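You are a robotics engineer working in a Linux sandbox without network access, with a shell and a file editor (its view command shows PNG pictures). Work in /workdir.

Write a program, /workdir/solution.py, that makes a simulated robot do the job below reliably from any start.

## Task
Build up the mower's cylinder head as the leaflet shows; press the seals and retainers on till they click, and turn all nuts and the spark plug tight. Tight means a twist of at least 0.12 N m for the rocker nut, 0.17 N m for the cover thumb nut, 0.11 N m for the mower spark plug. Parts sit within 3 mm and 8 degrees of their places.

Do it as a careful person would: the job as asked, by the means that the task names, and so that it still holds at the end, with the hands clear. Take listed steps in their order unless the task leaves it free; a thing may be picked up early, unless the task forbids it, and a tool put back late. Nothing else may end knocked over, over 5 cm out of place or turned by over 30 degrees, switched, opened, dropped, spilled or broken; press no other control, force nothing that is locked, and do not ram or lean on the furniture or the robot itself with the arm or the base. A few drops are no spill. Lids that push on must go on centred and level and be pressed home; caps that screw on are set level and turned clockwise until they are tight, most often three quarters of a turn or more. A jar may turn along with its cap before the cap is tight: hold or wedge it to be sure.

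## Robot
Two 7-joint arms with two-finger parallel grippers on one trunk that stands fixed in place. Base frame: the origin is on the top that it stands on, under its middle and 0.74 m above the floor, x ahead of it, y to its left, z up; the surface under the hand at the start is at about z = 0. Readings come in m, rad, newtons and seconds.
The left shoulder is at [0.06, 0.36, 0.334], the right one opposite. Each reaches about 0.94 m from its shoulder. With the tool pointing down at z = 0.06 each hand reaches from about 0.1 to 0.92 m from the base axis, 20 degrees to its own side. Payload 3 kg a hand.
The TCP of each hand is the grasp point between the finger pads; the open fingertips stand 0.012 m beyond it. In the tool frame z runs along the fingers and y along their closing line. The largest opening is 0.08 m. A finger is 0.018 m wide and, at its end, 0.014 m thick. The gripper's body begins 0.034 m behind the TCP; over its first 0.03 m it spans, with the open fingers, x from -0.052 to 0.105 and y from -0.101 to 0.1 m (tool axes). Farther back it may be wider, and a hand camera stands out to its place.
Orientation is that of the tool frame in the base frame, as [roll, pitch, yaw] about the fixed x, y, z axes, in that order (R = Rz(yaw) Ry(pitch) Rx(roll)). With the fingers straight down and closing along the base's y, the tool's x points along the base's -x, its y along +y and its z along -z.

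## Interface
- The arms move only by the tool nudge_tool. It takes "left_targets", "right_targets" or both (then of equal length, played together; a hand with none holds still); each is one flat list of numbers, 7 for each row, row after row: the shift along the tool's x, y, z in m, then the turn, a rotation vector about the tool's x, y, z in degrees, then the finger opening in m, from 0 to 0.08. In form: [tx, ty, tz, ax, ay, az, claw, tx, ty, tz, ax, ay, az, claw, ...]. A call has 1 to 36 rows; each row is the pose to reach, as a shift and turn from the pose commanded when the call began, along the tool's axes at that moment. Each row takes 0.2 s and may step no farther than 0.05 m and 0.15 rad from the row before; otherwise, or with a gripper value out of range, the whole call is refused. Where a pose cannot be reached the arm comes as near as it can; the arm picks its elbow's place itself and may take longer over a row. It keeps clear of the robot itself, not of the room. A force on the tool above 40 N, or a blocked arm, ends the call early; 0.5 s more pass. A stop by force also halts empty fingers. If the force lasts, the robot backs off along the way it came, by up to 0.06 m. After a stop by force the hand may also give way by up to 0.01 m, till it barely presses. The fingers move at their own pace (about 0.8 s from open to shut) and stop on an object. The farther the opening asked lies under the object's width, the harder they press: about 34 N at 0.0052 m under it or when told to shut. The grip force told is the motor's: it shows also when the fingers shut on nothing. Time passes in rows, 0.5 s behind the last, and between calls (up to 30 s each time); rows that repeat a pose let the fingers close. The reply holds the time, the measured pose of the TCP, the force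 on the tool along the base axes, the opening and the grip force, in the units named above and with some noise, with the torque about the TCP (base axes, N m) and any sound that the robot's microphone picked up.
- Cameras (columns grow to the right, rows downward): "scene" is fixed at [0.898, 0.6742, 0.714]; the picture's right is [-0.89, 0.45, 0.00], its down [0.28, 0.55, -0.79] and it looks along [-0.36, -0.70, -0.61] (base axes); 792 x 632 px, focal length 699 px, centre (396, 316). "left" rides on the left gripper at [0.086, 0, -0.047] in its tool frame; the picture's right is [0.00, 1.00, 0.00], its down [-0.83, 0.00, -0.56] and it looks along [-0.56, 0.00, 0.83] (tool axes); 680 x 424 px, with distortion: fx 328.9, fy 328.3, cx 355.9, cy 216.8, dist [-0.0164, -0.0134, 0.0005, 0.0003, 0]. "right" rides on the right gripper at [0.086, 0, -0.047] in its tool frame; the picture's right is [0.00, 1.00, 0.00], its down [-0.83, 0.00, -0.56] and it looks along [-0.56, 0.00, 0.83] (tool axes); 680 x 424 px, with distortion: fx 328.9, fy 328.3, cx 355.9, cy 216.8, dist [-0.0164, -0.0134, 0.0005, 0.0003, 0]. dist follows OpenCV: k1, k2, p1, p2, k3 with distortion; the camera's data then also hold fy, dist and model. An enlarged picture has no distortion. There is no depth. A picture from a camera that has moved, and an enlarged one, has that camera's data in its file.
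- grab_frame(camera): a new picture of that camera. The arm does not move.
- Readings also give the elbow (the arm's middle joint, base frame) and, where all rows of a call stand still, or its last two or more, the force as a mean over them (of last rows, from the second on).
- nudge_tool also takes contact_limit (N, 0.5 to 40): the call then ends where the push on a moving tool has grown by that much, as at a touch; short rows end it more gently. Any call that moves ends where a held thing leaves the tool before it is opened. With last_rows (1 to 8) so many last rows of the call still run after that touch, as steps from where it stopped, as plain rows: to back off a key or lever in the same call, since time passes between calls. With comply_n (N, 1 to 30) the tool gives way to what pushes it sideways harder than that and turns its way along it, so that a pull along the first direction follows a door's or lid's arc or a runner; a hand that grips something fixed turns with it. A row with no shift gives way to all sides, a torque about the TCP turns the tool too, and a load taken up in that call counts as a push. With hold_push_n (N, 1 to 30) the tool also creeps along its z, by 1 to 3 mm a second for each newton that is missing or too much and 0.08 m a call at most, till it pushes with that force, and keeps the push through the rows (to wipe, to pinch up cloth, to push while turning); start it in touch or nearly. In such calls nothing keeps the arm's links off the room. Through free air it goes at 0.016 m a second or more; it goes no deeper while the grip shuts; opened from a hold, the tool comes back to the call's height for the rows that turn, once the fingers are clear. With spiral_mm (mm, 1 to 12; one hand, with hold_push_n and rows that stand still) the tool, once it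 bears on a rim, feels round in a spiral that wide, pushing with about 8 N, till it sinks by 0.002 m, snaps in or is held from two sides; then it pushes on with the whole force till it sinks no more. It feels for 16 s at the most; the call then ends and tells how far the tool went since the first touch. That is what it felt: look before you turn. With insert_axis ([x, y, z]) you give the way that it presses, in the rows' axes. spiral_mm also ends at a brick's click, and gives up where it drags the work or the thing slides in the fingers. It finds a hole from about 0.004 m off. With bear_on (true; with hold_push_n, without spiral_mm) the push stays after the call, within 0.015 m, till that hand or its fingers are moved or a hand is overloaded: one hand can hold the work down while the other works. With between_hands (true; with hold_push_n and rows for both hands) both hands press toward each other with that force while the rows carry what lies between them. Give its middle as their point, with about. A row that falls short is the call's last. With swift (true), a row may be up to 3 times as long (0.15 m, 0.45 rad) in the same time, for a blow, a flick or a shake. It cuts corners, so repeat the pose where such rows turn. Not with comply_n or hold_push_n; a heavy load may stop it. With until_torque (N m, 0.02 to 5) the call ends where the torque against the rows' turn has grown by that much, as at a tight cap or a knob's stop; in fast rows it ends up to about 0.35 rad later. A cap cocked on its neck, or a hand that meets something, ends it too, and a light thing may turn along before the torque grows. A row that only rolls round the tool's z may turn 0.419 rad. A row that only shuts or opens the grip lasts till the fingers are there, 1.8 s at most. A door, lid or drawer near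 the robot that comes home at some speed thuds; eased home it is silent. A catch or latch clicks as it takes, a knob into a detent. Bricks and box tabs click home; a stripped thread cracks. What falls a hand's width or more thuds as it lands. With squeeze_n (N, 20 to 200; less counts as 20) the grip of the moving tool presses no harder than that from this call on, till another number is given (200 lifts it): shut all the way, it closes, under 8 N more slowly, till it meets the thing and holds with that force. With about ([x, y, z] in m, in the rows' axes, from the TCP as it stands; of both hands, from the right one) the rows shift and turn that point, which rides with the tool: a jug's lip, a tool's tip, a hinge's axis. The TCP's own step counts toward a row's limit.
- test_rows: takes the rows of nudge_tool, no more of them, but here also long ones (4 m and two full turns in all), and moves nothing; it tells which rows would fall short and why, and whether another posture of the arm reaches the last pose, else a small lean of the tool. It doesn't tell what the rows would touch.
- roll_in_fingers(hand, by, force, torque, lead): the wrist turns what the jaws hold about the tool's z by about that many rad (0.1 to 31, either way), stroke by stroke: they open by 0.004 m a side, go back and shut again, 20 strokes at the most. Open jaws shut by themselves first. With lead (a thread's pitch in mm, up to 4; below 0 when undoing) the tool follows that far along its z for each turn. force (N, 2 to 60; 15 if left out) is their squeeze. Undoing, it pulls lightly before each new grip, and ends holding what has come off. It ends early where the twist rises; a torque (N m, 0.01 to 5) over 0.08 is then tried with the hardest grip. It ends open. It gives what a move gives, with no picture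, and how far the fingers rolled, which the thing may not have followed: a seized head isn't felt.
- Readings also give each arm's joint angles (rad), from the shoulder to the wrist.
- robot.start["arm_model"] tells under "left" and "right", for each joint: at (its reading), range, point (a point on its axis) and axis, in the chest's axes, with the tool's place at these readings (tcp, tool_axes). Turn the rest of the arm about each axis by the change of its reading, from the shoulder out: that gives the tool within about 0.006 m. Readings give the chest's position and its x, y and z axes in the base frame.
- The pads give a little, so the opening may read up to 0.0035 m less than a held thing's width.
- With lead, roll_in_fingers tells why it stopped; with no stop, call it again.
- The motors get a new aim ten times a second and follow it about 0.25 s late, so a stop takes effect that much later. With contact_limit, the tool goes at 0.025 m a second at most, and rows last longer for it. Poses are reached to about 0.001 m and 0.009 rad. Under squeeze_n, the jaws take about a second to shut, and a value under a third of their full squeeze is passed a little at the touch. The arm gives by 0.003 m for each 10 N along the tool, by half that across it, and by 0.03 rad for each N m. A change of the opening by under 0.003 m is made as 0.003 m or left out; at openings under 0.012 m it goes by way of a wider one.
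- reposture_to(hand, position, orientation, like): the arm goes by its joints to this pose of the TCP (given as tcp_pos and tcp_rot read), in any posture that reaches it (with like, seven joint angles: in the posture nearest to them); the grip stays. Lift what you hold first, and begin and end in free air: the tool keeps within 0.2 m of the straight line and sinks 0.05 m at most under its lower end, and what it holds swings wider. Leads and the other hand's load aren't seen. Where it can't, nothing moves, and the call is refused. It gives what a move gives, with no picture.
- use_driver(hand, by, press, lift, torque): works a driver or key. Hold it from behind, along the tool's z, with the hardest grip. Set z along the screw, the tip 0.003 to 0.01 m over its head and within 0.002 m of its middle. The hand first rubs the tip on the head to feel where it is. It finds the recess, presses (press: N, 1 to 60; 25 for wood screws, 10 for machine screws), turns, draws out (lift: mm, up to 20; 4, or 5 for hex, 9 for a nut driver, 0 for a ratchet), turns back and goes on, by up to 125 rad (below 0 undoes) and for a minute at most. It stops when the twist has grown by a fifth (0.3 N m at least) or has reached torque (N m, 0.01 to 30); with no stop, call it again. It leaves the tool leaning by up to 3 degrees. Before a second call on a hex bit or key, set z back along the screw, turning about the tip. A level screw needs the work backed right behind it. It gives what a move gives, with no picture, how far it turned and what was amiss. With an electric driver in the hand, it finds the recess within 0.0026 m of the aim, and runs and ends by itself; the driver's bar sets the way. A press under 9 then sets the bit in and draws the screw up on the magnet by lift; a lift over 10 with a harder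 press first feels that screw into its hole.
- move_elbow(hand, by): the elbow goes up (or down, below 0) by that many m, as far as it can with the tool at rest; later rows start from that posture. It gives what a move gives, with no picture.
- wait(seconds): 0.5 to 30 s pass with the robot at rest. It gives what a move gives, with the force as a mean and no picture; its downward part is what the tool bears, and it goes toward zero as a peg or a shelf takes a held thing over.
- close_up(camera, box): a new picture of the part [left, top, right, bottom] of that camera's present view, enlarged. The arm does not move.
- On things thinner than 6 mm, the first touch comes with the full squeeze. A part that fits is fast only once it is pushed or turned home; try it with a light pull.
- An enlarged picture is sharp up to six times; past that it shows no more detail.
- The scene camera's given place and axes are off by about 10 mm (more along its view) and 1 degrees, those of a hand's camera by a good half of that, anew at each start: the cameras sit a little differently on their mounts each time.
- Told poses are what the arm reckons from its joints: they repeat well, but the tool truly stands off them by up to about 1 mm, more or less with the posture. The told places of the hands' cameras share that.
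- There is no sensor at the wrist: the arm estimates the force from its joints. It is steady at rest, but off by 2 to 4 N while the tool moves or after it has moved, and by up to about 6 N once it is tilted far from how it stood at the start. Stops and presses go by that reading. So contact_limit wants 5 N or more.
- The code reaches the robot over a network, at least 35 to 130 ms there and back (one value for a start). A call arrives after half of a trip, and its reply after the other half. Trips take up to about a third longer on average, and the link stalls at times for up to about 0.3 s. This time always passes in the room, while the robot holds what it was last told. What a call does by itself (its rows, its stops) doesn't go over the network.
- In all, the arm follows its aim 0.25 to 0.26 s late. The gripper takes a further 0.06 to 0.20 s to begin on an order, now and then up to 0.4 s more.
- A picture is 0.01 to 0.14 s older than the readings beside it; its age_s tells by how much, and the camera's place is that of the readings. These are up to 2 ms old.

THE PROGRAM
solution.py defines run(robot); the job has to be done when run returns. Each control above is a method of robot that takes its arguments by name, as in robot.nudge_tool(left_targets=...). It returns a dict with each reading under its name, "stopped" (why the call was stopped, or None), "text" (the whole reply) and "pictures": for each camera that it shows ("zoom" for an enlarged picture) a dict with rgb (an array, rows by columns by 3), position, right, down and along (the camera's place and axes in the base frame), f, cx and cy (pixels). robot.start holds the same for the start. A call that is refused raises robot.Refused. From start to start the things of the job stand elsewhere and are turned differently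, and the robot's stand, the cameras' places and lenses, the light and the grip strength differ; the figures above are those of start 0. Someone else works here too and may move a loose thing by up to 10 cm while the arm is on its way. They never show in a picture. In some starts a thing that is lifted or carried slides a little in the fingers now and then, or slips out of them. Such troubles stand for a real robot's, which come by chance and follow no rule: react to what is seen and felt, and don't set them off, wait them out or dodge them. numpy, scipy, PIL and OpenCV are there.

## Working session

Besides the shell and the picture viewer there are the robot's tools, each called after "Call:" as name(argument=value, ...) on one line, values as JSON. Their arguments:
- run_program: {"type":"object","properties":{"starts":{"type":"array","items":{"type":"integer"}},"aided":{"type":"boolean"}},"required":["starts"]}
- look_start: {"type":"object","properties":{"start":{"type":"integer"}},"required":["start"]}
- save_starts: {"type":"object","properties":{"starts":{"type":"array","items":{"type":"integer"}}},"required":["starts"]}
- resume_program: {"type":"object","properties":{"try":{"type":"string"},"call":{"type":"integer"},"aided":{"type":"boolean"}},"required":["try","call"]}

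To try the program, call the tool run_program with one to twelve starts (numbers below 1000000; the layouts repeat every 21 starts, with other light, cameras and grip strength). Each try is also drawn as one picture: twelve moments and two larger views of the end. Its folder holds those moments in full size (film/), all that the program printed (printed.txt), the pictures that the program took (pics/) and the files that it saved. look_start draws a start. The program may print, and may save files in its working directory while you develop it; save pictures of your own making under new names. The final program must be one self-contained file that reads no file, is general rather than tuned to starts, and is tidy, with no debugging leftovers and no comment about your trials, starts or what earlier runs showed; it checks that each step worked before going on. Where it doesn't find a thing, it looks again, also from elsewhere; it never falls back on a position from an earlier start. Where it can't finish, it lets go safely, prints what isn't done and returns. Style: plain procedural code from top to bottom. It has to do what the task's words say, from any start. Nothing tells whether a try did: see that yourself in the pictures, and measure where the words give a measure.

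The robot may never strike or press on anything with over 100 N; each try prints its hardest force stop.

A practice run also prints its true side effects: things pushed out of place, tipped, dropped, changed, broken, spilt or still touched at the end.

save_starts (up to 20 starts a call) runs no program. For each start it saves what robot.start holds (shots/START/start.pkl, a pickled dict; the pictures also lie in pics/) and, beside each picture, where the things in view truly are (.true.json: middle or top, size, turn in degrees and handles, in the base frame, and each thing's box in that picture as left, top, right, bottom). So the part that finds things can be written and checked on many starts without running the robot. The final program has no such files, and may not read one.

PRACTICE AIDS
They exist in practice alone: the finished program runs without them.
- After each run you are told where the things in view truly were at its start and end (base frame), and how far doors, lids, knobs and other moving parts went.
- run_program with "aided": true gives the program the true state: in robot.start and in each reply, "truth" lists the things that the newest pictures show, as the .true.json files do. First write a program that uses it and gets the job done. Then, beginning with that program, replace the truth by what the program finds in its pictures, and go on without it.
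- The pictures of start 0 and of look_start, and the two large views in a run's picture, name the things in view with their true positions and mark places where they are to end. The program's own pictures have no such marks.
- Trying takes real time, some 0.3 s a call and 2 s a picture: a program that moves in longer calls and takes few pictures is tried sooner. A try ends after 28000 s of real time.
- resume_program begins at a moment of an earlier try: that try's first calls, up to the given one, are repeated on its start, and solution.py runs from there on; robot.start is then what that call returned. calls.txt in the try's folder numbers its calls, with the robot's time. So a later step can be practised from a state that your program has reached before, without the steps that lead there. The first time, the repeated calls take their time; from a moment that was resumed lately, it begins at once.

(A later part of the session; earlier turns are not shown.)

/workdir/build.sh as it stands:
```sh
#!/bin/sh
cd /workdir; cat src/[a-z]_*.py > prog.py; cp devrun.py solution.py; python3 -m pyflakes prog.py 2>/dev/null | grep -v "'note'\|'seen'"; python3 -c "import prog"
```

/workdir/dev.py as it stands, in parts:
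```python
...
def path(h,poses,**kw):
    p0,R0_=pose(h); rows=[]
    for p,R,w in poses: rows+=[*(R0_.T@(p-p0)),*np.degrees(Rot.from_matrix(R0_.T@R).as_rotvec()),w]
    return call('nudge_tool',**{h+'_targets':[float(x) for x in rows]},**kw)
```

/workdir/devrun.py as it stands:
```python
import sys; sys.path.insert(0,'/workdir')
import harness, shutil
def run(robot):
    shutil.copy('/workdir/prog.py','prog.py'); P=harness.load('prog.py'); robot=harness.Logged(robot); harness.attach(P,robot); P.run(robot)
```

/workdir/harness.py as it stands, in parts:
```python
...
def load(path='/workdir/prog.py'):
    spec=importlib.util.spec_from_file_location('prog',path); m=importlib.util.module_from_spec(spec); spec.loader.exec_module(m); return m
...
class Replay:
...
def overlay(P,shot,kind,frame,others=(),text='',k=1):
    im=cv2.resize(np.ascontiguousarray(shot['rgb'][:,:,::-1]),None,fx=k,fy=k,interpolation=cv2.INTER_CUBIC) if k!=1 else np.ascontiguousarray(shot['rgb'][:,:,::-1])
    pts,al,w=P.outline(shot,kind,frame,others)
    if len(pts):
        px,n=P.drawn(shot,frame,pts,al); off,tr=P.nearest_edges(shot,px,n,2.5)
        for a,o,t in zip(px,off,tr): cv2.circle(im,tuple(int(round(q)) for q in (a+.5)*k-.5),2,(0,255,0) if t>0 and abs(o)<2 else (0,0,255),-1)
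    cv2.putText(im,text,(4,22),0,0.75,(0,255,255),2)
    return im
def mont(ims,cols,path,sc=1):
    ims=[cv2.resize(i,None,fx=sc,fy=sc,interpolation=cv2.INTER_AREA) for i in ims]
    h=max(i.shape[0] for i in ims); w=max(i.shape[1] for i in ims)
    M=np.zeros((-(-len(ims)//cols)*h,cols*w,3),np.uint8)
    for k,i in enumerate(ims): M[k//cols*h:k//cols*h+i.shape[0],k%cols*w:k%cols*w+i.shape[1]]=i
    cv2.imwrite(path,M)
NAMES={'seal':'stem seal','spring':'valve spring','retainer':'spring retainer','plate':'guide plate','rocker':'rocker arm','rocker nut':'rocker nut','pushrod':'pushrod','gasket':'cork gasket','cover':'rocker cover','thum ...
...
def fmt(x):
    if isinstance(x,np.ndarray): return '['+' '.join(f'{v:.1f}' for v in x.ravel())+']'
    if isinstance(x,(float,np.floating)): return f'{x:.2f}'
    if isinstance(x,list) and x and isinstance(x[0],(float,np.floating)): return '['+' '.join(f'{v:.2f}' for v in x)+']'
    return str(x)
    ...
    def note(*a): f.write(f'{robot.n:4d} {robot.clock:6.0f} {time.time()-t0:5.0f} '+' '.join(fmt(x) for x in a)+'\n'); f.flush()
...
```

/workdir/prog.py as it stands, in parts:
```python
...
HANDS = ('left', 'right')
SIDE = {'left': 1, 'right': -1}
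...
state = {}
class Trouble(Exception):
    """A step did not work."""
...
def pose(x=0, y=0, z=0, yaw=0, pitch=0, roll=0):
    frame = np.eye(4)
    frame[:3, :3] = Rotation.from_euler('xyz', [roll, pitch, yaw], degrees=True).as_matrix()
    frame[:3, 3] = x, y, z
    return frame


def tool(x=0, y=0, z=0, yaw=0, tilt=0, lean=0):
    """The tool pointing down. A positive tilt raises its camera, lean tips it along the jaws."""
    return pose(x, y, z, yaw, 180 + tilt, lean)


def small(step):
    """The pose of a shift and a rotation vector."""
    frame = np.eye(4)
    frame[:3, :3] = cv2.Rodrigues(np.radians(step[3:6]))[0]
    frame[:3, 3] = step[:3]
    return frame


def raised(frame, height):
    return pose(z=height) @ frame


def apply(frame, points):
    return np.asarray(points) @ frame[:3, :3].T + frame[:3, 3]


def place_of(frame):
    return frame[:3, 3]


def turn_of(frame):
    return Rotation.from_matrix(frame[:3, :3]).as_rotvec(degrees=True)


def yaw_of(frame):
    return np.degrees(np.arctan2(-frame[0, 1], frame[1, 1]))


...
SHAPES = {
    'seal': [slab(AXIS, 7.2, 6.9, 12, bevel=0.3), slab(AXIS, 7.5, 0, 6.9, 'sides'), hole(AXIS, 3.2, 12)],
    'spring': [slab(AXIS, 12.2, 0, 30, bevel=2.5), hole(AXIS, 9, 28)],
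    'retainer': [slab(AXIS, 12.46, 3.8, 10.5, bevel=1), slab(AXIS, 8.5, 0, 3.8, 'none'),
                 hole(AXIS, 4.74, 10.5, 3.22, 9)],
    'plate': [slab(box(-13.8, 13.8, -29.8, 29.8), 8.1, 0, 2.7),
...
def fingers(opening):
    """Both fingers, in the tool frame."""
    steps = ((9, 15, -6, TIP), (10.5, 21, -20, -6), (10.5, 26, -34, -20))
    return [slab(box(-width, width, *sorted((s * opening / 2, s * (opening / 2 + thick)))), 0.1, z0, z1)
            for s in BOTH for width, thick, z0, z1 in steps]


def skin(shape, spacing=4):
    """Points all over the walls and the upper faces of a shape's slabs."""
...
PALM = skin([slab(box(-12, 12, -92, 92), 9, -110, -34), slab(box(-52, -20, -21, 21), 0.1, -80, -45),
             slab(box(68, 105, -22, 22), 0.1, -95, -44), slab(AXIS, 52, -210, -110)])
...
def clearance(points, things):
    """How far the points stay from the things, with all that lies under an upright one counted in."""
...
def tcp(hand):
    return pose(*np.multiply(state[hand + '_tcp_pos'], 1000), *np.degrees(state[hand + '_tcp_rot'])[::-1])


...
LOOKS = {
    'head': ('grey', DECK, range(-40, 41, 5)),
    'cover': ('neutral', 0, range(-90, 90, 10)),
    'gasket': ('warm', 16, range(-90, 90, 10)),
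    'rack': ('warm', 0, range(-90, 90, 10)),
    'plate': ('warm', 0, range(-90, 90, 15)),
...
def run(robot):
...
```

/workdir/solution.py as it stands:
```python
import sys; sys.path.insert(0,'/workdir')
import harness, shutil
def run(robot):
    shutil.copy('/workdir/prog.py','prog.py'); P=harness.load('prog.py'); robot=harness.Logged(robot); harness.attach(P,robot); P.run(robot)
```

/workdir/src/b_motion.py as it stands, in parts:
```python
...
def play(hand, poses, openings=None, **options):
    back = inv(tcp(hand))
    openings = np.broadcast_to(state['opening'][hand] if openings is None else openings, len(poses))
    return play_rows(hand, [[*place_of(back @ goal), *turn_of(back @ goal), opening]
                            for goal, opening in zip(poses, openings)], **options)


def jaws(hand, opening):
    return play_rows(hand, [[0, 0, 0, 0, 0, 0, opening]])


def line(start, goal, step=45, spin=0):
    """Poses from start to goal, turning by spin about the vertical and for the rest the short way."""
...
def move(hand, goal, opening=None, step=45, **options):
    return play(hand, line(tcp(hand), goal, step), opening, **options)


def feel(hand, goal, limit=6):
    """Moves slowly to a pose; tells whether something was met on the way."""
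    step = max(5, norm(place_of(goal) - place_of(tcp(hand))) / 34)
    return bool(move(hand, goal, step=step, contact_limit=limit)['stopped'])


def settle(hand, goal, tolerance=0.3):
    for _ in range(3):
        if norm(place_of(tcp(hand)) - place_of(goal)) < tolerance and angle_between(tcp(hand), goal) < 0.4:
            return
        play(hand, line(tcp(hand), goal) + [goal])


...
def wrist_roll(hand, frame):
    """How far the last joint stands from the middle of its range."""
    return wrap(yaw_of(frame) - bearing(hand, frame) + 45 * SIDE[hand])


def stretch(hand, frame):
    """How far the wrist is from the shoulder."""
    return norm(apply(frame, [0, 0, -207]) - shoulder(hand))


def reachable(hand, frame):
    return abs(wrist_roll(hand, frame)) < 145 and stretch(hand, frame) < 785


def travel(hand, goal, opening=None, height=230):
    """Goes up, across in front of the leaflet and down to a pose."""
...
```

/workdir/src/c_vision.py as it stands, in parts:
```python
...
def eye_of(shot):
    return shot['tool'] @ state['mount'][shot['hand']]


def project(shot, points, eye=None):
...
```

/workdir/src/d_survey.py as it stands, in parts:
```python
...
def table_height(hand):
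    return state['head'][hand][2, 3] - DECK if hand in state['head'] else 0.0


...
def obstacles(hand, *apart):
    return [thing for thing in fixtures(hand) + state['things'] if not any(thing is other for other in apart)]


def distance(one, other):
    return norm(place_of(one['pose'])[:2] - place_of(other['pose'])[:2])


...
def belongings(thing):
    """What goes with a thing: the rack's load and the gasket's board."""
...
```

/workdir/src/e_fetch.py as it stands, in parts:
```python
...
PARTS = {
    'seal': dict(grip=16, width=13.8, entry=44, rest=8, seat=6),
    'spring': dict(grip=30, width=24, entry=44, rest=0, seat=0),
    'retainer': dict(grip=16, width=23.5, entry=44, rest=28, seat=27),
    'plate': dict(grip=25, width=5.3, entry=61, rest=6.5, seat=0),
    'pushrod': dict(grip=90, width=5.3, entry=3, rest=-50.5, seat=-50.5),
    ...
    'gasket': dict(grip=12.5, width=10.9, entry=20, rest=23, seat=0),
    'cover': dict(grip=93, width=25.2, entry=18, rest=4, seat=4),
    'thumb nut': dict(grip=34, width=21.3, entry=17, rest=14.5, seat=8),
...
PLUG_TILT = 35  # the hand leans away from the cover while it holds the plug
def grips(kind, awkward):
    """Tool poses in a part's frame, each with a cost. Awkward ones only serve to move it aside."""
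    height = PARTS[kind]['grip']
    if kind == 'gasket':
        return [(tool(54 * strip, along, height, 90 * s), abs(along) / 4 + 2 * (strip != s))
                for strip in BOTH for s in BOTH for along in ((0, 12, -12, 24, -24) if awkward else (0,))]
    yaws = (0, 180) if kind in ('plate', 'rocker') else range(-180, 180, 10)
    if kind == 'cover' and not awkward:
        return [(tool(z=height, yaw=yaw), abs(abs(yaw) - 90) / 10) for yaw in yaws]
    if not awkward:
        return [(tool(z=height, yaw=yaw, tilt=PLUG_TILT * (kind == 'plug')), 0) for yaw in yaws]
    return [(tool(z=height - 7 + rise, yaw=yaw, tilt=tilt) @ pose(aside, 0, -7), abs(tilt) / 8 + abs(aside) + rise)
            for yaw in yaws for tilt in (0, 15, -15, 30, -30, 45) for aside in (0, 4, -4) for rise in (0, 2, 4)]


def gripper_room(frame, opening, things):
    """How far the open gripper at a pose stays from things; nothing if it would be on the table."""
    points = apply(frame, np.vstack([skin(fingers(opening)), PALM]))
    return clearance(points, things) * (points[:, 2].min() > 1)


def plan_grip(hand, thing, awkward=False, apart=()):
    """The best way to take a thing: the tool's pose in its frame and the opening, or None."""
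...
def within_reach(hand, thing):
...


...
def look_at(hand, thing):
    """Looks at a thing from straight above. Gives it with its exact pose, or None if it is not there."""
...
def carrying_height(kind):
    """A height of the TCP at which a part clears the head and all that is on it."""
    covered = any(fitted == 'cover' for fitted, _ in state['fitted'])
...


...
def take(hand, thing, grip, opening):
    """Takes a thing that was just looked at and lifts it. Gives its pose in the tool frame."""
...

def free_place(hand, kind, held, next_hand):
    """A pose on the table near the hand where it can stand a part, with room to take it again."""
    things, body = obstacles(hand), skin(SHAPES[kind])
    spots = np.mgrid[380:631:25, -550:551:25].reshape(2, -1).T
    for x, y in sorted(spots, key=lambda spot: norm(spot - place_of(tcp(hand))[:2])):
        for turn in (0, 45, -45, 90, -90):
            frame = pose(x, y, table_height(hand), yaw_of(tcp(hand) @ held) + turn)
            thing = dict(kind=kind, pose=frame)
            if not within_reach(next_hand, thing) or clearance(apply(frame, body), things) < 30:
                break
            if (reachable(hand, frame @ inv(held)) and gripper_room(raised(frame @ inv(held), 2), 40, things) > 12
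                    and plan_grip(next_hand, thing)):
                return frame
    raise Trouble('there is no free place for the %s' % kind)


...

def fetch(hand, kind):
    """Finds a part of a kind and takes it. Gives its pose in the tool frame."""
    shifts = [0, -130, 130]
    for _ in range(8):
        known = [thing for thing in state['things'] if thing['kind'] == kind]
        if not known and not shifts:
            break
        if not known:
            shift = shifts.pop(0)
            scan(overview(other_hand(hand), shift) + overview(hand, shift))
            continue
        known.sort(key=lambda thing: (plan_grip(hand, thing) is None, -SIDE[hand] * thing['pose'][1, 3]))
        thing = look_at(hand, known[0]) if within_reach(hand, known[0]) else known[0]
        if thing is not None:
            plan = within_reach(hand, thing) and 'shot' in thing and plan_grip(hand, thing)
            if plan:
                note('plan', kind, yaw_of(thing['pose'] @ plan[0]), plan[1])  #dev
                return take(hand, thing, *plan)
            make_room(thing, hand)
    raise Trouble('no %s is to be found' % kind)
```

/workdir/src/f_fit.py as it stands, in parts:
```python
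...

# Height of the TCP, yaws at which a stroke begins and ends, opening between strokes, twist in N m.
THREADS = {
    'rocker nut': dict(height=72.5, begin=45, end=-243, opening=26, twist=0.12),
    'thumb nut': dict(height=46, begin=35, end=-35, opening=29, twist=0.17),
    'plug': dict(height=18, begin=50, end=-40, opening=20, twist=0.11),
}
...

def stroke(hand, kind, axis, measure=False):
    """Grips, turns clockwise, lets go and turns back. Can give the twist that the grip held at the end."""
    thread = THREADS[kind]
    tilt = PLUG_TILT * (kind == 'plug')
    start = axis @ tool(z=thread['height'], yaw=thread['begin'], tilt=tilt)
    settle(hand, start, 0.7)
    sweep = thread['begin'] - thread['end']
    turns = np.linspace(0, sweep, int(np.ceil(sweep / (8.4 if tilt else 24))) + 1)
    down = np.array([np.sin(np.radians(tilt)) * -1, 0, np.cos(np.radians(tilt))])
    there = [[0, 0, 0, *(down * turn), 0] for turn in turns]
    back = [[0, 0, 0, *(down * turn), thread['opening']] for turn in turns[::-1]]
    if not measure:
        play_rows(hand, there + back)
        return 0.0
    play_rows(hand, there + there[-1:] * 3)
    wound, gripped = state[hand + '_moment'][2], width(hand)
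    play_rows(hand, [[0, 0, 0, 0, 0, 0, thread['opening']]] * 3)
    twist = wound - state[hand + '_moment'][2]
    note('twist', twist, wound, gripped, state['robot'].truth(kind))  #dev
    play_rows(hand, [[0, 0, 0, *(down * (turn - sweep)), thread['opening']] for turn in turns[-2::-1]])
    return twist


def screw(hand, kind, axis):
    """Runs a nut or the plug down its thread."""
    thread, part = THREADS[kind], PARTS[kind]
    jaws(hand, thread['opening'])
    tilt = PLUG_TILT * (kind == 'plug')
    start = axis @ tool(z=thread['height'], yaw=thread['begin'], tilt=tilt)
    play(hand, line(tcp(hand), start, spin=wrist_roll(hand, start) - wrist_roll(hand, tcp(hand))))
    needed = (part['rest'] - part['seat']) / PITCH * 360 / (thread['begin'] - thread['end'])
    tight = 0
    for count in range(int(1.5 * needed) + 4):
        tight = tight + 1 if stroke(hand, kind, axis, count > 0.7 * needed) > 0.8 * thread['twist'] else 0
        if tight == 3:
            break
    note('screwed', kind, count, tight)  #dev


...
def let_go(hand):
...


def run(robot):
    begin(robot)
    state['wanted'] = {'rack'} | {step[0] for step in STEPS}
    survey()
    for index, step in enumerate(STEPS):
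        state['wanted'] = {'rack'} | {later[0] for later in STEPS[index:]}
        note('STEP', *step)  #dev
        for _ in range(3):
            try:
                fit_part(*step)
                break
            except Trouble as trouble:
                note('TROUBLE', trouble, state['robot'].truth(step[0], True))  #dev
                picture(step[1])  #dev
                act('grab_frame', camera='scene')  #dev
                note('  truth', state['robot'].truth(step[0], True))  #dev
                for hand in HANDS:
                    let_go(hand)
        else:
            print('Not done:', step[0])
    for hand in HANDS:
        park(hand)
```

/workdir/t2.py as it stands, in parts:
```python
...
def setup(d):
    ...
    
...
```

```bash
cd /workdir; sed -i "s/'cover': dict(grip=93, width=25.2, entry=18/'cover': dict(grip=93, width=25.2, entry=69/" src/e_fetch.py; ./build.sh
cat > mock.py <<'E'
"""dry run without vision: kinematic mock, truth layouts"""
import harness,pickle,json,glob,sys,numpy as np,time,traceback
from numpy.linalg import inv,norm
from scipy.spatial.transform import Rotation as Rot
def layout(P,s):
    T={}
    for f in glob.glob(f'shots/{s}/pics/*.true.json'):
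        for t in json.load(open(f))['things']: T[(t['name'],*t['centre'][:2])]=t
    return list(T.values())
class Mock:
    class Refused(Exception): pass
    def __init__(s,P,start): s.P=P; s.start=start; s.n=0; s.clock=0; s.T={h:P.pose(*np.multiply(start[h+'_tcp_pos'],1000),*np.degrees(start[h+'_tcp_rot'])[::-1]) for h in P.HANDS}; s.w={h:80 for h in P.HANDS}; s.kind=None; s.low=[]
    def truth(s,*a): return ''
    def reply(s,**k):
        r=dict(stopped=None,heard='snap' if s.kind in('seal','retainer') else None); r.update(k)
        for h in s.T: r.update({h+'_tcp_pos':s.T[h][:3,3]/1000,h+'_tcp_rot':Rot.from_matrix(s.T[h][:3,:3]).as_euler('xyz'),h+'_gripper_width':s.w[h]/1000,h+'_ft_force':[0,0,0],h+'_moment':[0,0,.2*(s.asked==0)],h+'_grasp_force':0})
        return r
    asked=1
    def wait(s,seconds): s.clock+=seconds; return s.reply()
    def nudge_tool(s,**k):
        P=s.P; s.n+=1; stop=None
        for h in P.HANDS:
            if h+'_targets' not in k: continue
            R=np.reshape(k[h+'_targets'],(-1,7)); assert len(R)<=36,len(R); T0=s.T[h]; last=np.eye(4); s.clock+=.6+.2*len(R)
            for r in R:
                M=P.small([*r[:3]*1000,*r[3:6]]); d=inv(last)@M; a=P.turn_of(d); last=M
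                assert norm(d[:3,3])<=50 and norm(a)<=(24.006 if norm(a[:2])<1e-6 else 8.59),(d[:3,3],a); assert 0<=r[6]<=.08
                s.T[h]=T0@M; s.asked=r[6]; s.w[h]=r[6]*1000 or P.PARTS[s.kind]['width']
                if abs(P.wrist_roll(h,s.T[h]))>166: s.low.append(('roll',s.kind,round(P.wrist_roll(h,s.T[h]))))
                if P.stretch(h,s.T[h])>790: s.low.append(('stretch',s.kind,round(P.stretch(h,s.T[h]))))
                if h in P.state['head'] and s.T[h][2,3]<300:
                    O=[o for o in P.obstacles(h) if not(o['kind']==s.kind and norm(o['pose'][:2,3]-s.T[h][:2,3])<70) and o['kind']!='board']
                    g=P.clearance(P.apply(s.T[h],np.vstack([P.skin(P.fingers(s.w[h]),8),P.PALM[::3]])),O) if s.check else 9
                    if g<.5: s.low.append(('hit',s.kind,tuple((s.T[h][:3,3]/10).round()*10)))
            if k.get('contact_limit')==7: stop='touch'
        return s.reply(stopped=stop)
def go(s,verbose=False,check=False):
    P=harness.load(); S=P.state; start=pickle.load(open(f'shots/{s}/start.pkl','rb')); m=Mock(P,start); m.check=check; ev=[]
    P.note=lambda *a: (print(m.n,round(m.clock),*[harness.fmt(x) for x in a]) if verbose else None, ev.append(a) if a[0] in('make room','put down','TROUBLE') else 0, setattr(m,'kind',a[1]) if a[0] in('make room','plan') else 0); P.seen=lambda *a:0
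    K={v:k for k,v in harness.NAMES.items()}; L=layout(P,s)
    def survey():
        g=[t for t in L if t['name']=='cork gasket'][0]; hy=HEADY[s]
        for h in P.HANDS: S['head'][h]=P.pose(415,hy,85)
        S['fixed'].append(dict(kind='leaflet',pose=P.pose(295,0,0,0,63)))
        for t in L:
            k=K.get(t['name']); c=np.array(t['centre'])*1000
            if k in P.LOOKS:
                f=P.pose(c[0],c[1],P.LOOKS[k][1],t['yaw']+(90 if k=='rocker' else 0)); th=dict(kind=k,pose=f,sure=.9); S['things']+=[th]+P.belongings(th)
        R=sorted([np.array(t['centre'])*1000 for t in L if t['name']=='pushrod'],key=lambda c:c[1]); d=(R[1]-R[0])/norm(R[1]-R[0]); c=R[0]+49.5*d
        th=dict(kind='rack',pose=P.pose(c[0],c[1],0,np.degrees(np.arctan2(-d[0],d[1]))),sure=.9); S['things']+=[th]+P.belongings(th)
        S['things'].append(dict(kind='thumb nut',pose=P.pose(600,hy-110,0),sure=.9))
    P.survey=survey; P.scan=lambda s:0; P.picture=lambda h,p=None:dict(tool=P.tcp(h),hand=h); P.fit=lambda shots,kind,g,*a,**k:(g,.9); P.in_view=lambda *a:True
    m.grab_frame=lambda camera:m.reply()
    t=time.process_time(); P.run(m); print(s,'calls',m.n,'clock',round(m.clock),'cpu',round(time.process_time()-t),[[harness.fmt(x) for x in e] for e in ev],sorted(set(m.low))[:12])
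HEADY={}
for s in range(20):
    L=layout(None,s); HEADY[s]=40 if np.mean([t['centre'][1] for t in L if t['name']=='guide plate'])>.03 else -60
if __name__=='__main__':
    for s in sys.argv[2:]:
        try: go(int(s),'v' in sys.argv[1],'c' in sys.argv[1])
        except Exception: traceback.print_exc()
E
python3 - <<'E'
import sys; sys.path.insert(0,'/workdir')
import mock
for s in range(20):
    L=mock.layout(None,s); print(s,[(t['name'][:7],[round(c*1000) for c in t['centre'][:2]],t['yaw']) for t in L if t['name'] in('guide plate','cork gasket','rocker cover','cover thumb nut')])
E
time python3 mock.py v 0 | head -70
```

```text
0 [('guide p', [642, -20], 99.0), ('cork ga', [311, -337], 101.0), ('rocker ', [598, -407], 104.0), ('cover t', [660, -236], 109.0)]
1 [('guide p', [628, 51], 56.0), ('cork ga', [408, -306], 96.0), ('rocker ', [567, -257], 89.0), ('cover t', [620, -108], 93.0)]
2 [('guide p', [639, 48], 111.0), ('cork ga', [422, -308], 100.0), ('rocker ', [597, -269], 104.0), ('cover t', [618, -30], 109.0)]
3 [('guide p', [575, 51], 114.0), ('cork ga', [410, -270], 90.0), ('rocker ', [585, -260], 115.0), ('cover t', [548, -67], 62.0)]
4 [('guide p', [640, 22], 105.0), ('cork ga', [405, -333], 57.0), ('rocker ', [623, -340], 89.0), ('cover t', [576, -161], 111.0)]
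5 [('guide p', [597, -24], 78.0), ('cork ga', [407, -235], 77.0), ('rocker ', [584, -302], 78.0), ('cover t', [620, -136], 105.0)]
6 [('guide p', [594, -117], 123.0), ('cork ga', [369, -382], 58.0), ('rocker ', [595, -373], 79.0), ('cover t', [521, -216], 116.0)]
7 [('guide p', [597, 75], 124.0), ('cork ga', [419, -314], 95.0), ('rocker ', [577, -292], 89.0), ('cover t', [648, -41], 94.0)]
8 [('guide p', [592, 25], 64.0), ('cork ga', [340, -324], 111.0), ('rocker ', [583, -407], 85.0), ('cover t', [622, -263], 84.0)]
9 [('guide p', [567, -3], 108.0), ('cork ga', [280, -284], 108.0), ('rocker ', [581, -405], 92.0), ('cover t', [560, -142], 50.0)]
10 [('guide p', [612, 20], 59.0), ('cork ga', [411, -295], 83.0), ('rocker ', [574, -328], 80.0), ('cover t', [656, -82], 115.0)]
11 [('guide p', [608, -5], 78.0), ('cork ga', [360, -378], 116.0), ('rocker ', [583, -391], 68.0), ('cover t', [589, -159], 74.0)]
12 [('guide p', [627, -45], 79.0), ('cork ga', [402, -364], 96.0), ('rocker ', [573, -371], 79.0), ('cover t', [568, -128], 101.0)]
13 [('guide p', [643, -24], 98.0), ('cork ga', [381, -334], 93.0), ('rocker ', [587, -418], 84.0), ('cover t', [592, -132], 66.0)]
14 [('guide p', [576, 27], 70.0), ('cork ga', [423, -271], 103.0), ('rocker ', [598, -275], 101.0), ('cover t', [500, -137], 91.0)]
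15 [('guide p', [610, 228], 105.0), ('cork ga', [410, -170], 90.0), ('rocker ', [579, -212], 72.0), ('cover t', [596, 104], 67.0)]
16 [('guide p', [651, -42], 97.0), ('cork ga', [402, -275], 110.0), ('rocker ', [605, -394], 97.0), ('cover t', [545, -149], 58.0)]
17 [('guide p', [562, -18], 95.0), ('cork ga', [317, -377], 111.0), ('rocker ', [569, -419], 89.0), ('cover t', [552, -128], 101.0)]
18 [('guide p', [594, -17], 73.0), ('cork ga', [395, -313], 86.0), ('rocker ', [560, -331], 88.0), ('cover t', [521, -122], 67.0), ('cover t', [609, -141], 93.0)]
19 [('guide p', [636, -5], 90.0), ('cork ga', [399, -247], 96.0), ('rocker ', [591, -368], 86.0), ('cover t', [506, -222], 83.0)]
0 0 STEP seal left -30 26 0
2 3 plan seal -65.00 26.80
3 8   ! nudge_tool snap None
3 8 both [0.0 0.0 0.0] [660.0 133.0 0.0]
4 8   ! nudge_tool snap None
5 10   ! nudge_tool snap None
6 11   ! nudge_tool snap None
6 11 shut seal 13.80 0 [0.0 -0.0 0.0]
7 12   ! nudge_tool snap None
8 16   ! nudge_tool snap None
9 17   ! nudge_tool snap None
9 17 hover [0.0 -0.0 0.0] [0.0 -0.0 16.0]
10 19   ! nudge_tool snap None
10 19 lowered seal 6.00 False [0, 0, 0]
11 20   ! nudge_tool snap None
12 21   ! nudge_tool snap None
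13 22   ! nudge_tool snap None
14 23   ! nudge_tool snap None
14 23 touch seal -4.00
15 24   ! nudge_tool snap None
15 24 pressed True -5.60 [0, 0, 0]
16 25   ! nudge_tool snap None
17 26   ! nudge_tool snap None
17 26 DONE seal 
17 26 STEP seal left -30 -26 0
18 29   ! nudge_tool snap None
18 29 plan seal -72.00 26.80
19 33   ! nudge_tool snap None
19 33 both [0.0 0.0 0.0] [671.0 66.0 0.0]
20 34   ! nudge_tool snap None
21 36   ! nudge_tool snap None
22 37   ! nudge_tool snap None
22 37 shut seal 13.80 0 [0.0 0.0 0.0]
23 38   ! nudge_tool snap None
24 42   ! nudge_tool snap None
25 43   ! nudge_tool snap None
25 43 hover [0.0 0.0 0.0] [0.0 0.0 16.0]
26 45   ! nudge_tool snap None
26 45 lowered seal 6.00 False [0, 0, 0]
27 46   ! nudge_tool snap None
28 47   ! nudge_tool snap None
29 47   ! nudge_tool snap None
30 49   ! nudge_tool snap None
30 49 touch seal -4.00
31 50   ! nudge_tool snap None
31 50 pressed True -5.60 [0, 0, 0]
32 51   ! nudge_tool snap None
33 52   ! nudge_tool snap None
33 52 DONE seal 
33 52 STEP spring left -30 26 0
34 54   ! nudge_tool snap None
34 54 plan spring -70.00 37
35 58 both [0.0 0.0 0.0] [453.0 72.0 0.0]
38 62 shut spring 24.00 0 [0.0 0.0 0.0]
41 68 hover [0.0 -0.0 0.0] [0.0 -0.0 30.0]
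42 70 lowered spring -2.00 False [0, 0, 0]
44 72 DONE spring 
44 72 STEP spring left -30 -26 0
45 75 plan spring -97.00 37
46 79 both [0.0 0.0 0.0] [571.0 22.0 0.0]
49 83 shut spring 24.00 0 [0.0 0.0 -0.0]
52 89 hover [0.0 0.0 0.0] [0.0 0.0 30.0]
53 92 lowered spring -2.00 False [0, 0, 0]
55 94 DONE spring 
55 94 STEP retainer left -30 26 0
56 97 plan retainer -64.00 36.50
57 101   ! nudge_tool snap None
57 101 both [0.0 0.0 0.0] [377.0 154.0 0.0]
58 102   ! nudge_tool snap None
59 103   ! nudge_tool snap None
real	0m1.693s
user	0m1.883s
sys	0m0.016s
```

```bash
cd /workdir; sed -i "s/t\['yaw'\]+(90 if k=='rocker' else 0)/t['yaw']-(0 if k=='rocker' else 90)/; s/HEADY\[s\]=40 if.*/HEADY[s]=140 if s==15 else 40 if s in (1,2,3,7) else -60/" mock.py; time python3 mock.py c 0 1 2 3 5 9 2>&1 | cut -c1-900
```

```text
0 calls 360 clock 800 cpu 13 [] [('hit', 'plate', (np.float64(430.0), np.float64(-60.0), np.float64(110.0))), ('hit', 'plate', (np.float64(430.0), np.float64(-60.0), np.float64(120.0))), ('hit', 'plate', (np.float64(430.0), np.float64(-60.0), np.float64(130.0))), ('hit', 'plate', (np.float64(430.0), np.float64(-60.0), np.float64(140.0))), ('hit', 'retainer', (np.float64(380.0), np.float64(-90.0), np.float64(130.0))), ('hit', 'retainer', (np.float64(390.0), np.float64(-30.0), np.float64(130.0))), ('hit', 'seal', (np.float64(380.0), np.float64(-90.0), np.float64(110.0))), ('hit', 'seal', (np.float64(380.0), np.float64(-30.0), np.float64(110.0)))]
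1 calls 361 clock 798 cpu 12 [] [('hit', 'gasket', (np.float64(470.0), np.float64(40.0), np.float64(120.0))), ('hit', 'plate', (np.float64(430.0), np.float64(40.0), np.float64(110.0))), ('hit', 'plate', (np.float64(430.0), np.float64(40.0), np.float64(120.0))), ('hit', 'plate', (np.float64(430.0), np.float64(40.0), np.float64(130.0))), ('hit', 'plate', (np.float64(430.0), np.float64(40.0), np.float64(140.0))), ('hit', 'retainer', (np.float64(380.0), np.float64(10.0), np.float64(130.0))), ('hit', 'retainer', (np.float64(380.0), np.float64(70.0), np.float64(130.0))), ('hit', 'seal', (np.float64(380.0), np.float64(10.0), np.float64(110.0))), ('hit', 'seal', (np.float64(380.0), np.float64(70.0), np.float64(110.0)))]
Not done: pushrod
2 calls 638 clock 1303 cpu 42 [['make room', 'spring', 'left'], ['put down', 'spring', '[455.0 200.0 0.0]'], ['make room', 'rocker nut', 'left'], ['put down', 'rocker nut', '[380.0 275.0 0.0]'], ['make room', 'rocker nut', 'left'], ['put down', 'rocker nut', '[380.0 275.0 0.0]'], ['make room', 'rocker nut', 'left'], ['put down', 'rocker nut', '[380.0 275.0 0.0]'], ['make room', 'rocker nut', 'left'], ['put down', 'rocker nut', '[380.0 275.0 0.0]'], ['make room', 'rocker nut', 'left'], ['put down', 'rocker nut', '[380.0 275.0 0.0]'], ['make room', 'rocker nut', 'left'], ['put down', 'rocker nut', '[380.0 275.0 0.0]'], ['make room', 'rocker nut', 'left'], ['put down', 'rocker nut', '[380.0 275.0 0.0]'], ['make room', 'rocker nut', 'left'], ['put down', 'rocker nut', '[380.0 275.0 0.0]'], ['TROUBLE', 'no pushrod is to be found', ''], ['make room', 'rocker nut', 'left'], ['put down', 'rocker
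3 calls 361 clock 810 cpu 14 [] [('hit', 'gasket', (np.float64(360.0), np.float64(40.0), np.float64(120.0))), ('hit', 'plate', (np.float64(430.0), np.float64(40.0), np.float64(110.0))), ('hit', 'plate', (np.float64(430.0), np.float64(40.0), np.float64(120.0))), ('hit', 'plate', (np.float64(430.0), np.float64(40.0), np.float64(130.0))), ('hit', 'plate', (np.float64(430.0), np.float64(40.0), np.float64(140.0))), ('hit', 'retainer', (np.float64(380.0), np.float64(70.0), np.float64(130.0))), ('hit', 'retainer', (np.float64(390.0), np.float64(10.0), np.float64(130.0))), ('hit', 'seal', (np.float64(380.0), np.float64(10.0), np.float64(110.0))), ('hit', 'seal', (np.float64(380.0), np.float64(70.0), np.float64(110.0)))]
5 calls 371 clock 819 cpu 12 [['make room', 'cover', 'right'], ['put down', 'cover', '[605.0 -300.0 0.0]']] [('hit', 'plate', (np.float64(430.0), np.float64(-60.0), np.float64(110.0))), ('hit', 'plate', (np.float64(430.0), np.float64(-60.0), np.float64(120.0))), ('hit', 'plate', (np.float64(430.0), np.float64(-60.0), np.float64(130.0))), ('hit', 'plate', (np.float64(430.0), np.float64(-60.0), np.float64(140.0))), ('hit', 'retainer', (np.float64(380.0), np.float64(-90.0), np.float64(130.0))), ('hit', 'retainer', (np.float64(380.0), np.float64(-30.0), np.float64(130.0))), ('hit', 'seal', (np.float64(380.0), np.float64(-90.0), np.float64(110.0))), ('hit', 'seal', (np.float64(380.0), np.float64(-30.0), np.float64(110.0)))]
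9 calls 362 clock 812 cpu 14 [] [('hit', 'gasket', (np.float64(470.0), np.float64(-60.0), np.float64(120.0))), ('hit', 'plate', (np.float64(430.0), np.float64(-60.0), np.float64(110.0))), ('hit', 'plate', (np.float64(430.0), np.float64(-60.0), np.float64(120.0))), ('hit', 'plate', (np.float64(430.0), np.float64(-60.0), np.float64(130.0))), ('hit', 'plate', (np.float64(430.0), np.float64(-60.0), np.float64(140.0))), ('hit', 'retainer', (np.float64(380.0), np.float64(-90.0), np.float64(130.0))), ('hit', 'retainer', (np.float64(380.0), np.float64(-30.0), np.float64(130.0))), ('hit', 'seal', (np.float64(380.0), np.float64(-90.0), np.float64(110.0))), ('hit', 'seal', (np.float64(380.0), np.float64(-30.0), np.float64(110.0)))]
real	1m46.103s
user	1m46.246s
sys	0m0.020s
```

```bash
cd /workdir; python3 - <<'E'
import mock
for s in range(20):
    L=mock.layout(None,s); print(s,[([round(c*1000) for c in t['centre'][:2]],t['tilt']) for t in L if t['name'] in('pushrod','spark plug')])
E
grep -n "leaflet\|head" runs/019_start*/printed.txt
```

```text
0 [([403, 285], 2), ([390, 324], 2)]
1 [([393, 287], 2), ([385, 329], 2)]
2 [([232, 250], 2), ([250, 289], 2)]
3 [([364, 280], 2), ([371, 321], 2)]
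4 [([354, 126], 2), ([368, 166], 2)]
5 [([308, 287], 2), ([293, 326], 2)]
6 [([336, 286], 2), ([356, 323], 2)]
7 [([321, 360], 2), ([343, 396], 2)]
8 [([420, 153], 2), ([422, 195], 2)]
9 [([416, 173], 2), ([396, 210], 2)]
10 [([277, 328], 2), ([280, 370], 2)]
11 [([368, 232], 2), ([357, 272], 2)]
12 [([318, 258], 2), ([341, 293], 2)]
13 [([355, 265], 2), ([374, 302], 2)]
14 [([335, 296], 2), ([331, 338], 2)]
15 [([315, 389], 2), ([296, 426], 2)]
16 [([397, 154], 2), ([401, 196], 2)]
17 [([414, 164], 2), ([397, 202], 2)]
18 [([252, 218], 2)]
19 [([389, 133], 2), ([396, 175], 2)]
runs/019_start2/printed.txt:1:head [415.   39.6  85. ] 0.9776620958545078
runs/019_start5/printed.txt:1:head [415.5  38.2  85. ] 0.979036209449032
runs/019_start7/printed.txt:1:head [420.2  28.8  85. ] 0.9620280474909312
runs/019_start9/printed.txt:1:head [419.3 -59.9  85. ] 0.9615342346610177
```

```bash
cd /workdir; python3 - <<'E'
from t2 import *
for d in sorted(glob.glob('runs/019*')):
    log=setup(d); L=S['leaflet']; print(d,L[:3,3].round(1),round(P.yaw_of(L),1))
    if d.endswith('2'):
        s=[s for s in log if s['tag']=='survey'][0]; n=[s for s in log if s['tag']=='near' and s['kind']=='rack'][0]
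        harness.mont([harness.overlay(P,q,'leaflet',L,k=1) for q in (log[0],s,n)]+[cv2.imread('shots/2/pics/000_scene.png')[:424,200:]],2,'pics/a.png')
E
```

```text
runs/019_start2 [285.9 -53.7   0. ] 2.4
runs/019_start5 [301.4 -27.1   0. ] 2.0
runs/019_start7 [283.3  -4.2   0. ] -9.0
runs/019_start9 [288.9  56.3   0. ] 2.7
```

View /workdir/pics/a.png

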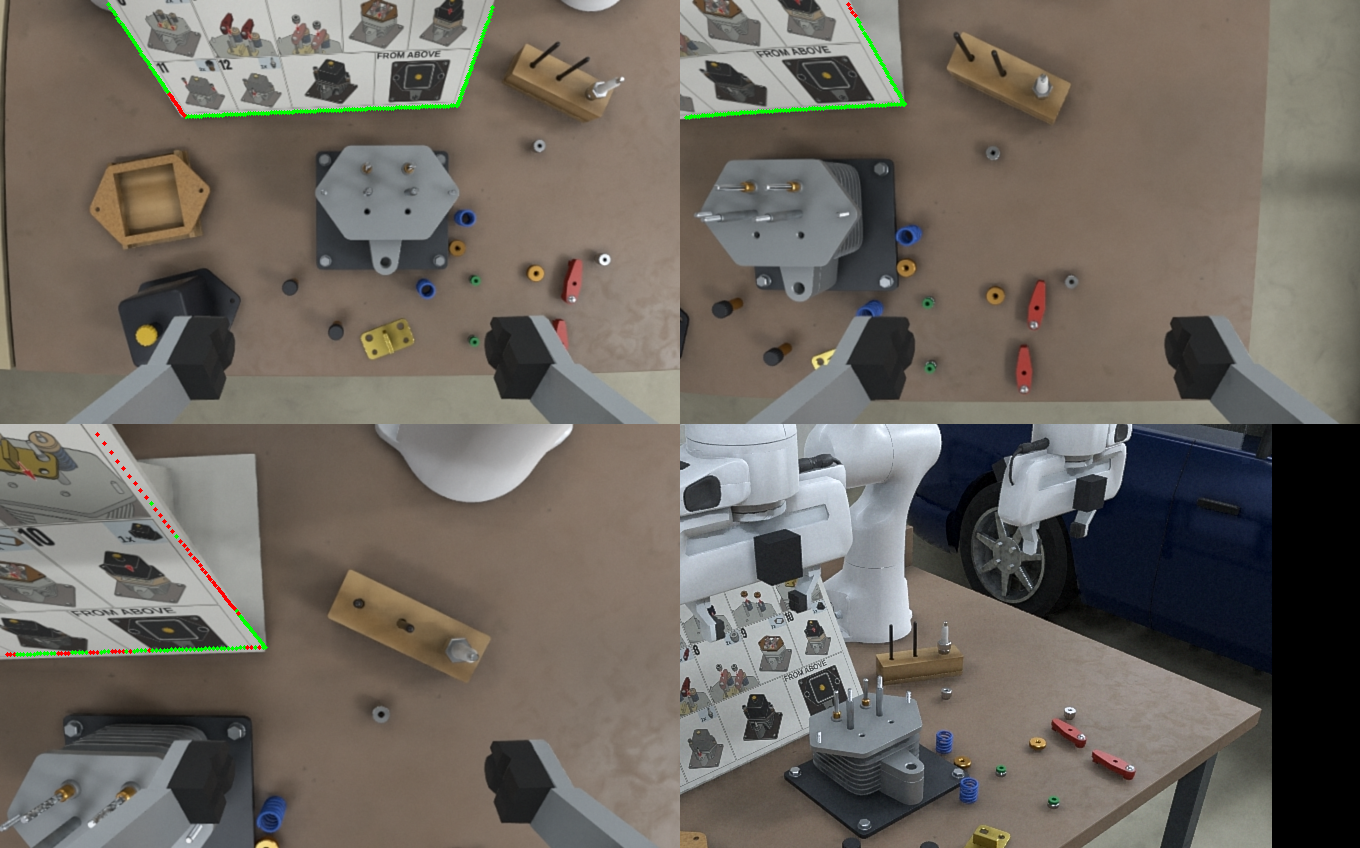

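```bash
cd /workdir; python3 - <<'E'
p='src/e_fetch.py'; s=open(p).read()
s=s.replace("""    yaws = (0, 180) if kind in ('plate', 'rocker') else range(-180, 180, 10)
""","""    yaws = (0, 180) if kind in ('plate', 'rocker') else range(-180, 180, 10)
    if kind == 'plate' and not awkward:
        return [(tool(4, 0, height, yaw), 0) for yaw in yaws]  # off the middle, to pass the posts
""")
a=s.index("def free_place"); b=s.index("def fetch")
s=s[:a]+'''def free_place(hand, kind, held, next_hand, blocked):
    """A pose on the table near the hand where it can stand a part, with room to take it again."""
    things, body, here = obstacles(hand), skin(SHAPES[kind]), dict(pose=tcp(hand) @ held)
    spots = np.mgrid[380:606:25, -400:401:25].reshape(2, -1).T + [0, state['head'][hand][1, 3]]
    for x, y in sorted(spots, key=lambda spot: norm(spot - place_of(here['pose'])[:2])):
        for turn in (0, 45, -45, 90, -90):
            frame = pose(x, y, table_height(hand), yaw_of(here['pose']) + turn)
            thing = dict(kind=kind, pose=frame)
            if (blocked and distance(thing, blocked) < distance(here, blocked) + 45
                    or not within_reach(next_hand, thing) or clearance(apply(frame, body), things) < 25):
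                break
            if (reachable(hand, frame @ inv(held)) and gripper_room(raised(frame @ inv(held), 2), 40, things) > 12
                    and plan_grip(next_hand, thing)):
                return frame
    raise Trouble('there is no free place for the %s' % kind)


def put_down(hand, kind, held, next_hand, blocked=None):
    """Stands a part on the table, away from the thing that it blocked, and lets go of it."""
    frame = free_place(hand, kind, held, next_hand, blocked)
    note('put down', kind, place_of(frame))  #dev
    travel(hand, raised(frame, 12) @ inv(held), height=carrying_height(kind))
    feel(hand, raised(frame, -2) @ inv(held))
    jaws(hand, PARTS[kind]['width'] + 13)
    move(hand, raised(tcp(hand), 60))
    state['things'].append(dict(kind=kind, pose=frame, sure=0.5))


def movers(thing, hand):
    """The parts that it helps to move if a hand can't take a thing well, the best first."""
    near = [other for other in state['things'] if other is not thing and other['kind'] in PARTS and distance(other, thing) < 260]
    near.sort(key=lambda other: distance(other, thing))
    yield from (other for other in near if plan_grip(hand, thing, apart=[other]))
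    yield thing
    yield from (other for other in near if plan_grip(hand, thing, True, [other]))


def make_room(thing, next_hand):
    """Moves a part to where a hand can take it well, or else a part that is in its way."""
    for mover in (mover for mover in movers(thing, next_hand) if mover['kind'] not in ('gasket', 'pushrod', 'plug')):
        for hand in sorted(HANDS, key=lambda hand: -SIDE[hand] * mover['pose'][1, 3]):
            if plan_grip(hand, mover, True):
                note('make room', mover['kind'], hand)  #dev
                goal = (next_hand, None) if mover is thing else (hand, thing)
                mover = look_at(hand, mover)
                plan = mover and plan_grip(hand, mover, True)
                if plan:
                    put_down(hand, mover['kind'], take(hand, mover, *plan), *goal)
                return
    raise Trouble('there is no way to get hold of the %s' % thing['kind'])


'''+s[b:]
open(p,'w').write(s)
p='src/f_fit.py'; s=open(p).read()
s=s.replace("""                for hand in HANDS:
                    let_go(hand)
""","""                for hand in HANDS:
                    let_go(hand)
                state['troubles'] = state.get('troubles', 0) + 1  #dev
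                if state['troubles'] > 7: return  #dev
""")
open(p,'w').write(s)
E
./build.sh; sed -i "s/pose=P.pose(295,0,0,0,63)/pose=P.pose(290,-50,0,0,63)/; s/40 if s in (1,2,3,7)/40 if s in (1,2,3,5,7)/" mock.py; python3 mock.py - 2 5 14 15 18 19 2>&1 | cut -c1-500
```

```text
Traceback (most recent call last):
  File "/workdir/mock.py", line 60, in <module>
    try: go(int(s),'v' in sys.argv[1],'c' in sys.argv[1])
         ~~^^^^^^^^^^^^^^^^^^^^^^^^^^^^^^^^^^^^^^^^^^^^^^
  File "/workdir/mock.py", line 54, in go
    t=time.process_time(); P.run(m); print(s,'calls',m.n,'clock',round(m.clock),'cpu',round(time.process_time()-t),[[harness.fmt(x) for x in e] for e in ev],sorted(set(m.low))[:12])
                           ~~~~~^^^
  File "/workdir/prog.py", line 1222, in run
    survey()
    ~~~~~~^^
  File "/workdir/mock.py", line 49, in survey
    R=sorted([np.array(t['centre'])*1000 for t in L if t['name']=='pushrod'],key=lambda c:c[1]); d=(R[1]-R[0])/norm(R[1]-R[0]); c=R[0]+49.5*d
                                                                                                    ~^^^
IndexError: list index out of range
2 calls 373 clock 838 cpu 9 [['make room', 'spring', 'left'], ['put down', 'spring', '[455.0 190.0 0.0]']] []
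5 calls 384 clock 844 cpu 57 [['make room', 'seal', 'right'], ['put down', 'seal', '[430.0 190.0 0.0]'], ['make room', 'cover', 'right'], ['put down', 'cover', '[505.0 265.0 0.0]']] []
14 calls 385 clock 853 cpu 11 [['make room', 'plate', 'left'], ['put down', 'plate', '[605.0 15.0 0.0]'], ['make room', 'thumb nut', 'right'], ['put down', 'thumb nut', '[555.0 -185.0 0.0]']] []
Not done: cover
15 calls 427 clock 907 cpu 2 [['make room', 'cover', 'right'], ['TROUBLE', 'there is no free place for the cover', ''], ['TROUBLE', 'no cover is to be found', ''], ['TROUBLE', 'no cover is to be found', ''], ['TROUBLE', 'no cover is to be found', '']] [('roll', 'rocker nut', -169)]
19 calls 371 clock 823 cpu 19 [['make room', 'spring', 'left'], ['put down', 'spring', '[530.0 90.0 0.0]']] []
```

```bash
cd /workdir; python3 - <<'E'
from t2 import *
ims=[]
for d in sorted(glob.glob('runs/019*')):
    log=setup(d); hy=S['head']['left'][1,3]
    xs,ys=np.arange(100,800,2.),np.arange(-800,800,2.)+hy; spots=np.stack(np.meshgrid(xs,ys,[0],indexing='ij'),-1)[:,:,0]; acc=np.zeros(spots.shape,np.uint8)
    for s in [s for s in log if s['tag'] in('first','survey')]:
        px=P.project(s,spots).astype(np.float32); im=cv2.remap(s['rgb'][:,:,::-1].copy(),px,None,cv2.INTER_LINEAR); m=im.any(2)&(np.abs(spots[...,1]-P.eye_of(s)[1,3])<480); acc[m]=im[m]
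    for y in range(-700,701,100): cv2.line(acc,(400+y//2,0),(400+y//2,15),(0,255,255),1); cv2.putText(acc,str(y),(385+y//2,28),0,.4,(0,255,255))
    for x in range(200,800,100): cv2.putText(acc,'-'+str(x),(0,(x-100)//2+4),0,.4,(0,255,255))
    ims.append(acc)
harness.mont(ims,2,'pics/a.png')
E
```

```text
(no output)
```

View /workdir/pics/a.png

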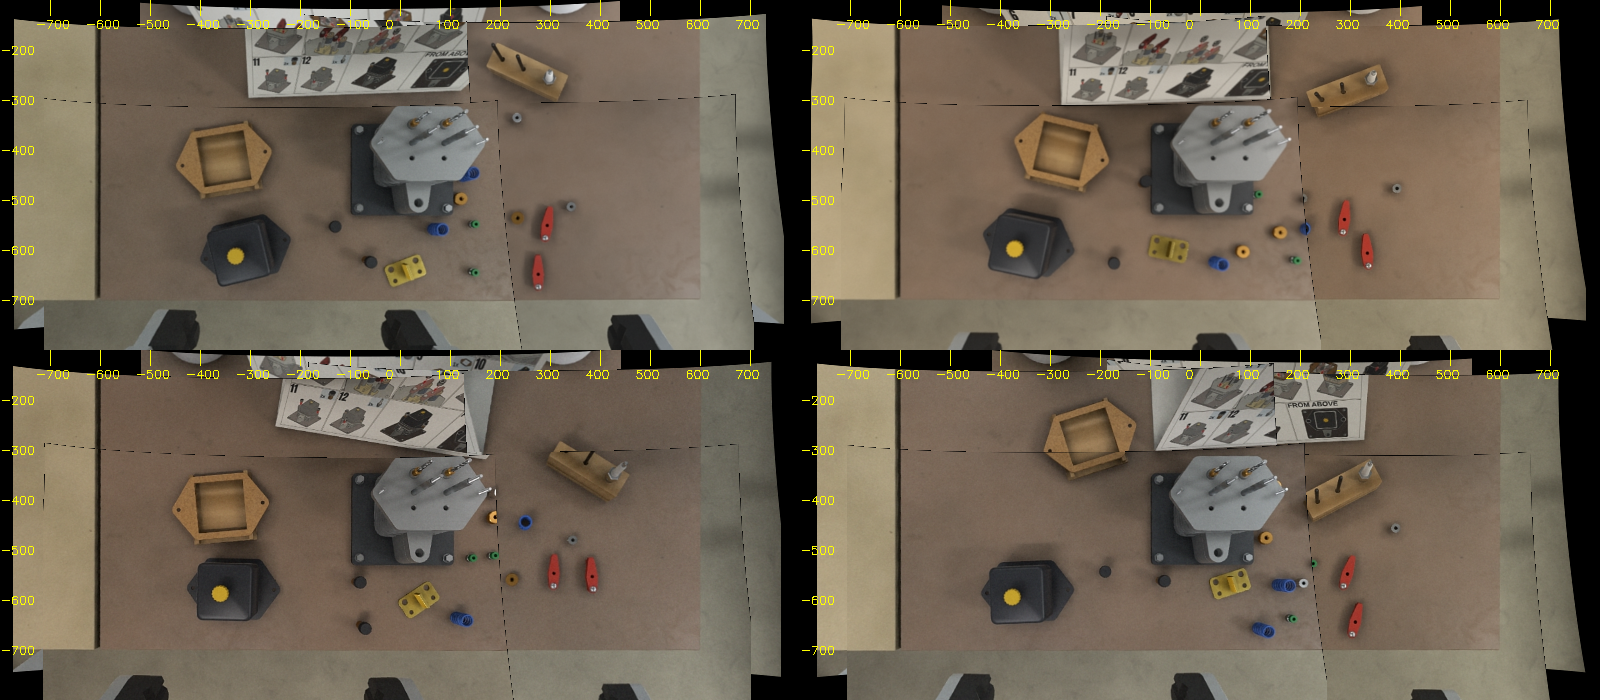

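```bash
cd /workdir; python3 - <<'E'
p='src/e_fetch.py'; s=open(p).read()
s=s.replace("-400:401:25","-475:476:25")
open(p,'w').write(s)
p='src/f_fit.py'; s=open(p).read()
s=s.replace("""    'rocker nut': dict(height=72.5, begin=45, end=-243, opening=26, twist=0.12),
    'thumb nut': dict(height=46, begin=35, end=-35, opening=29, twist=0.17),
    'plug': dict(height=18, begin=50, end=-40, opening=20, twist=0.11),""","""    'rocker nut': dict(height=72.5, sweep=288, opening=26, twist=0.12),
    'thumb nut': dict(height=46, sweep=70, opening=29, twist=0.17),
    'plug': dict(height=18, sweep=84, opening=20, twist=0.11),""")
s=s.replace("# Height of the TCP, yaws at which a stroke begins and ends, opening between strokes, twist in N m.","# Height of the TCP over the deck, turn of one stroke, opening between strokes, twist wanted in N m.")
s=s.replace("""def stroke(hand, kind, axis, measure=False):""","""def stroke_start(hand, kind, axis):
    \"\"\"Where a stroke begins. The long ones on the rocker nuts use the wrist's whole range.\"\"\"
    thread = THREADS[kind]
    middle = axis @ tool(z=thread['height'], tilt=PLUG_TILT * (kind == 'plug'))
    yaw = thread['sweep'] / 2 - wrist_roll(hand, middle) * (kind == 'rocker nut')
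    return axis @ pose(yaw=yaw) @ inv(axis) @ middle


def stroke(hand, kind, axis, measure=False):""")
s=s.replace("""    start = axis @ tool(z=thread['height'], yaw=thread['begin'], tilt=tilt)
    settle(hand, start, 0.7)
    sweep = thread['begin'] - thread['end']
""","""    settle(hand, stroke_start(hand, kind, axis), 0.7)
    sweep = thread['sweep']
""")
s=s.replace("""    tilt = PLUG_TILT * (kind == 'plug')
    start = axis @ tool(z=thread['height'], yaw=thread['begin'], tilt=tilt)
    play(hand""","""    start = stroke_start(hand, kind, axis)
    play(hand""")
s=s.replace("(thread['begin'] - thread['end'])","thread['sweep']")
open(p,'w').write(s)
E
./build.sh;  python3 mock.py - 5 15 2>&1 | cut -c1-500
```

```text
5 calls 385 clock 840 cpu 66 [['make room', 'seal', 'right'], ['put down', 'seal', '[430.0 190.0 0.0]'], ['make room', 'cover', 'right'], ['put down', 'cover', '[605.0 -385.0 0.0]']] []
15 calls 373 clock 810 cpu 2 [['make room', 'cover', 'right'], ['put down', 'cover', '[605.0 -285.0 0.0]']] []
```

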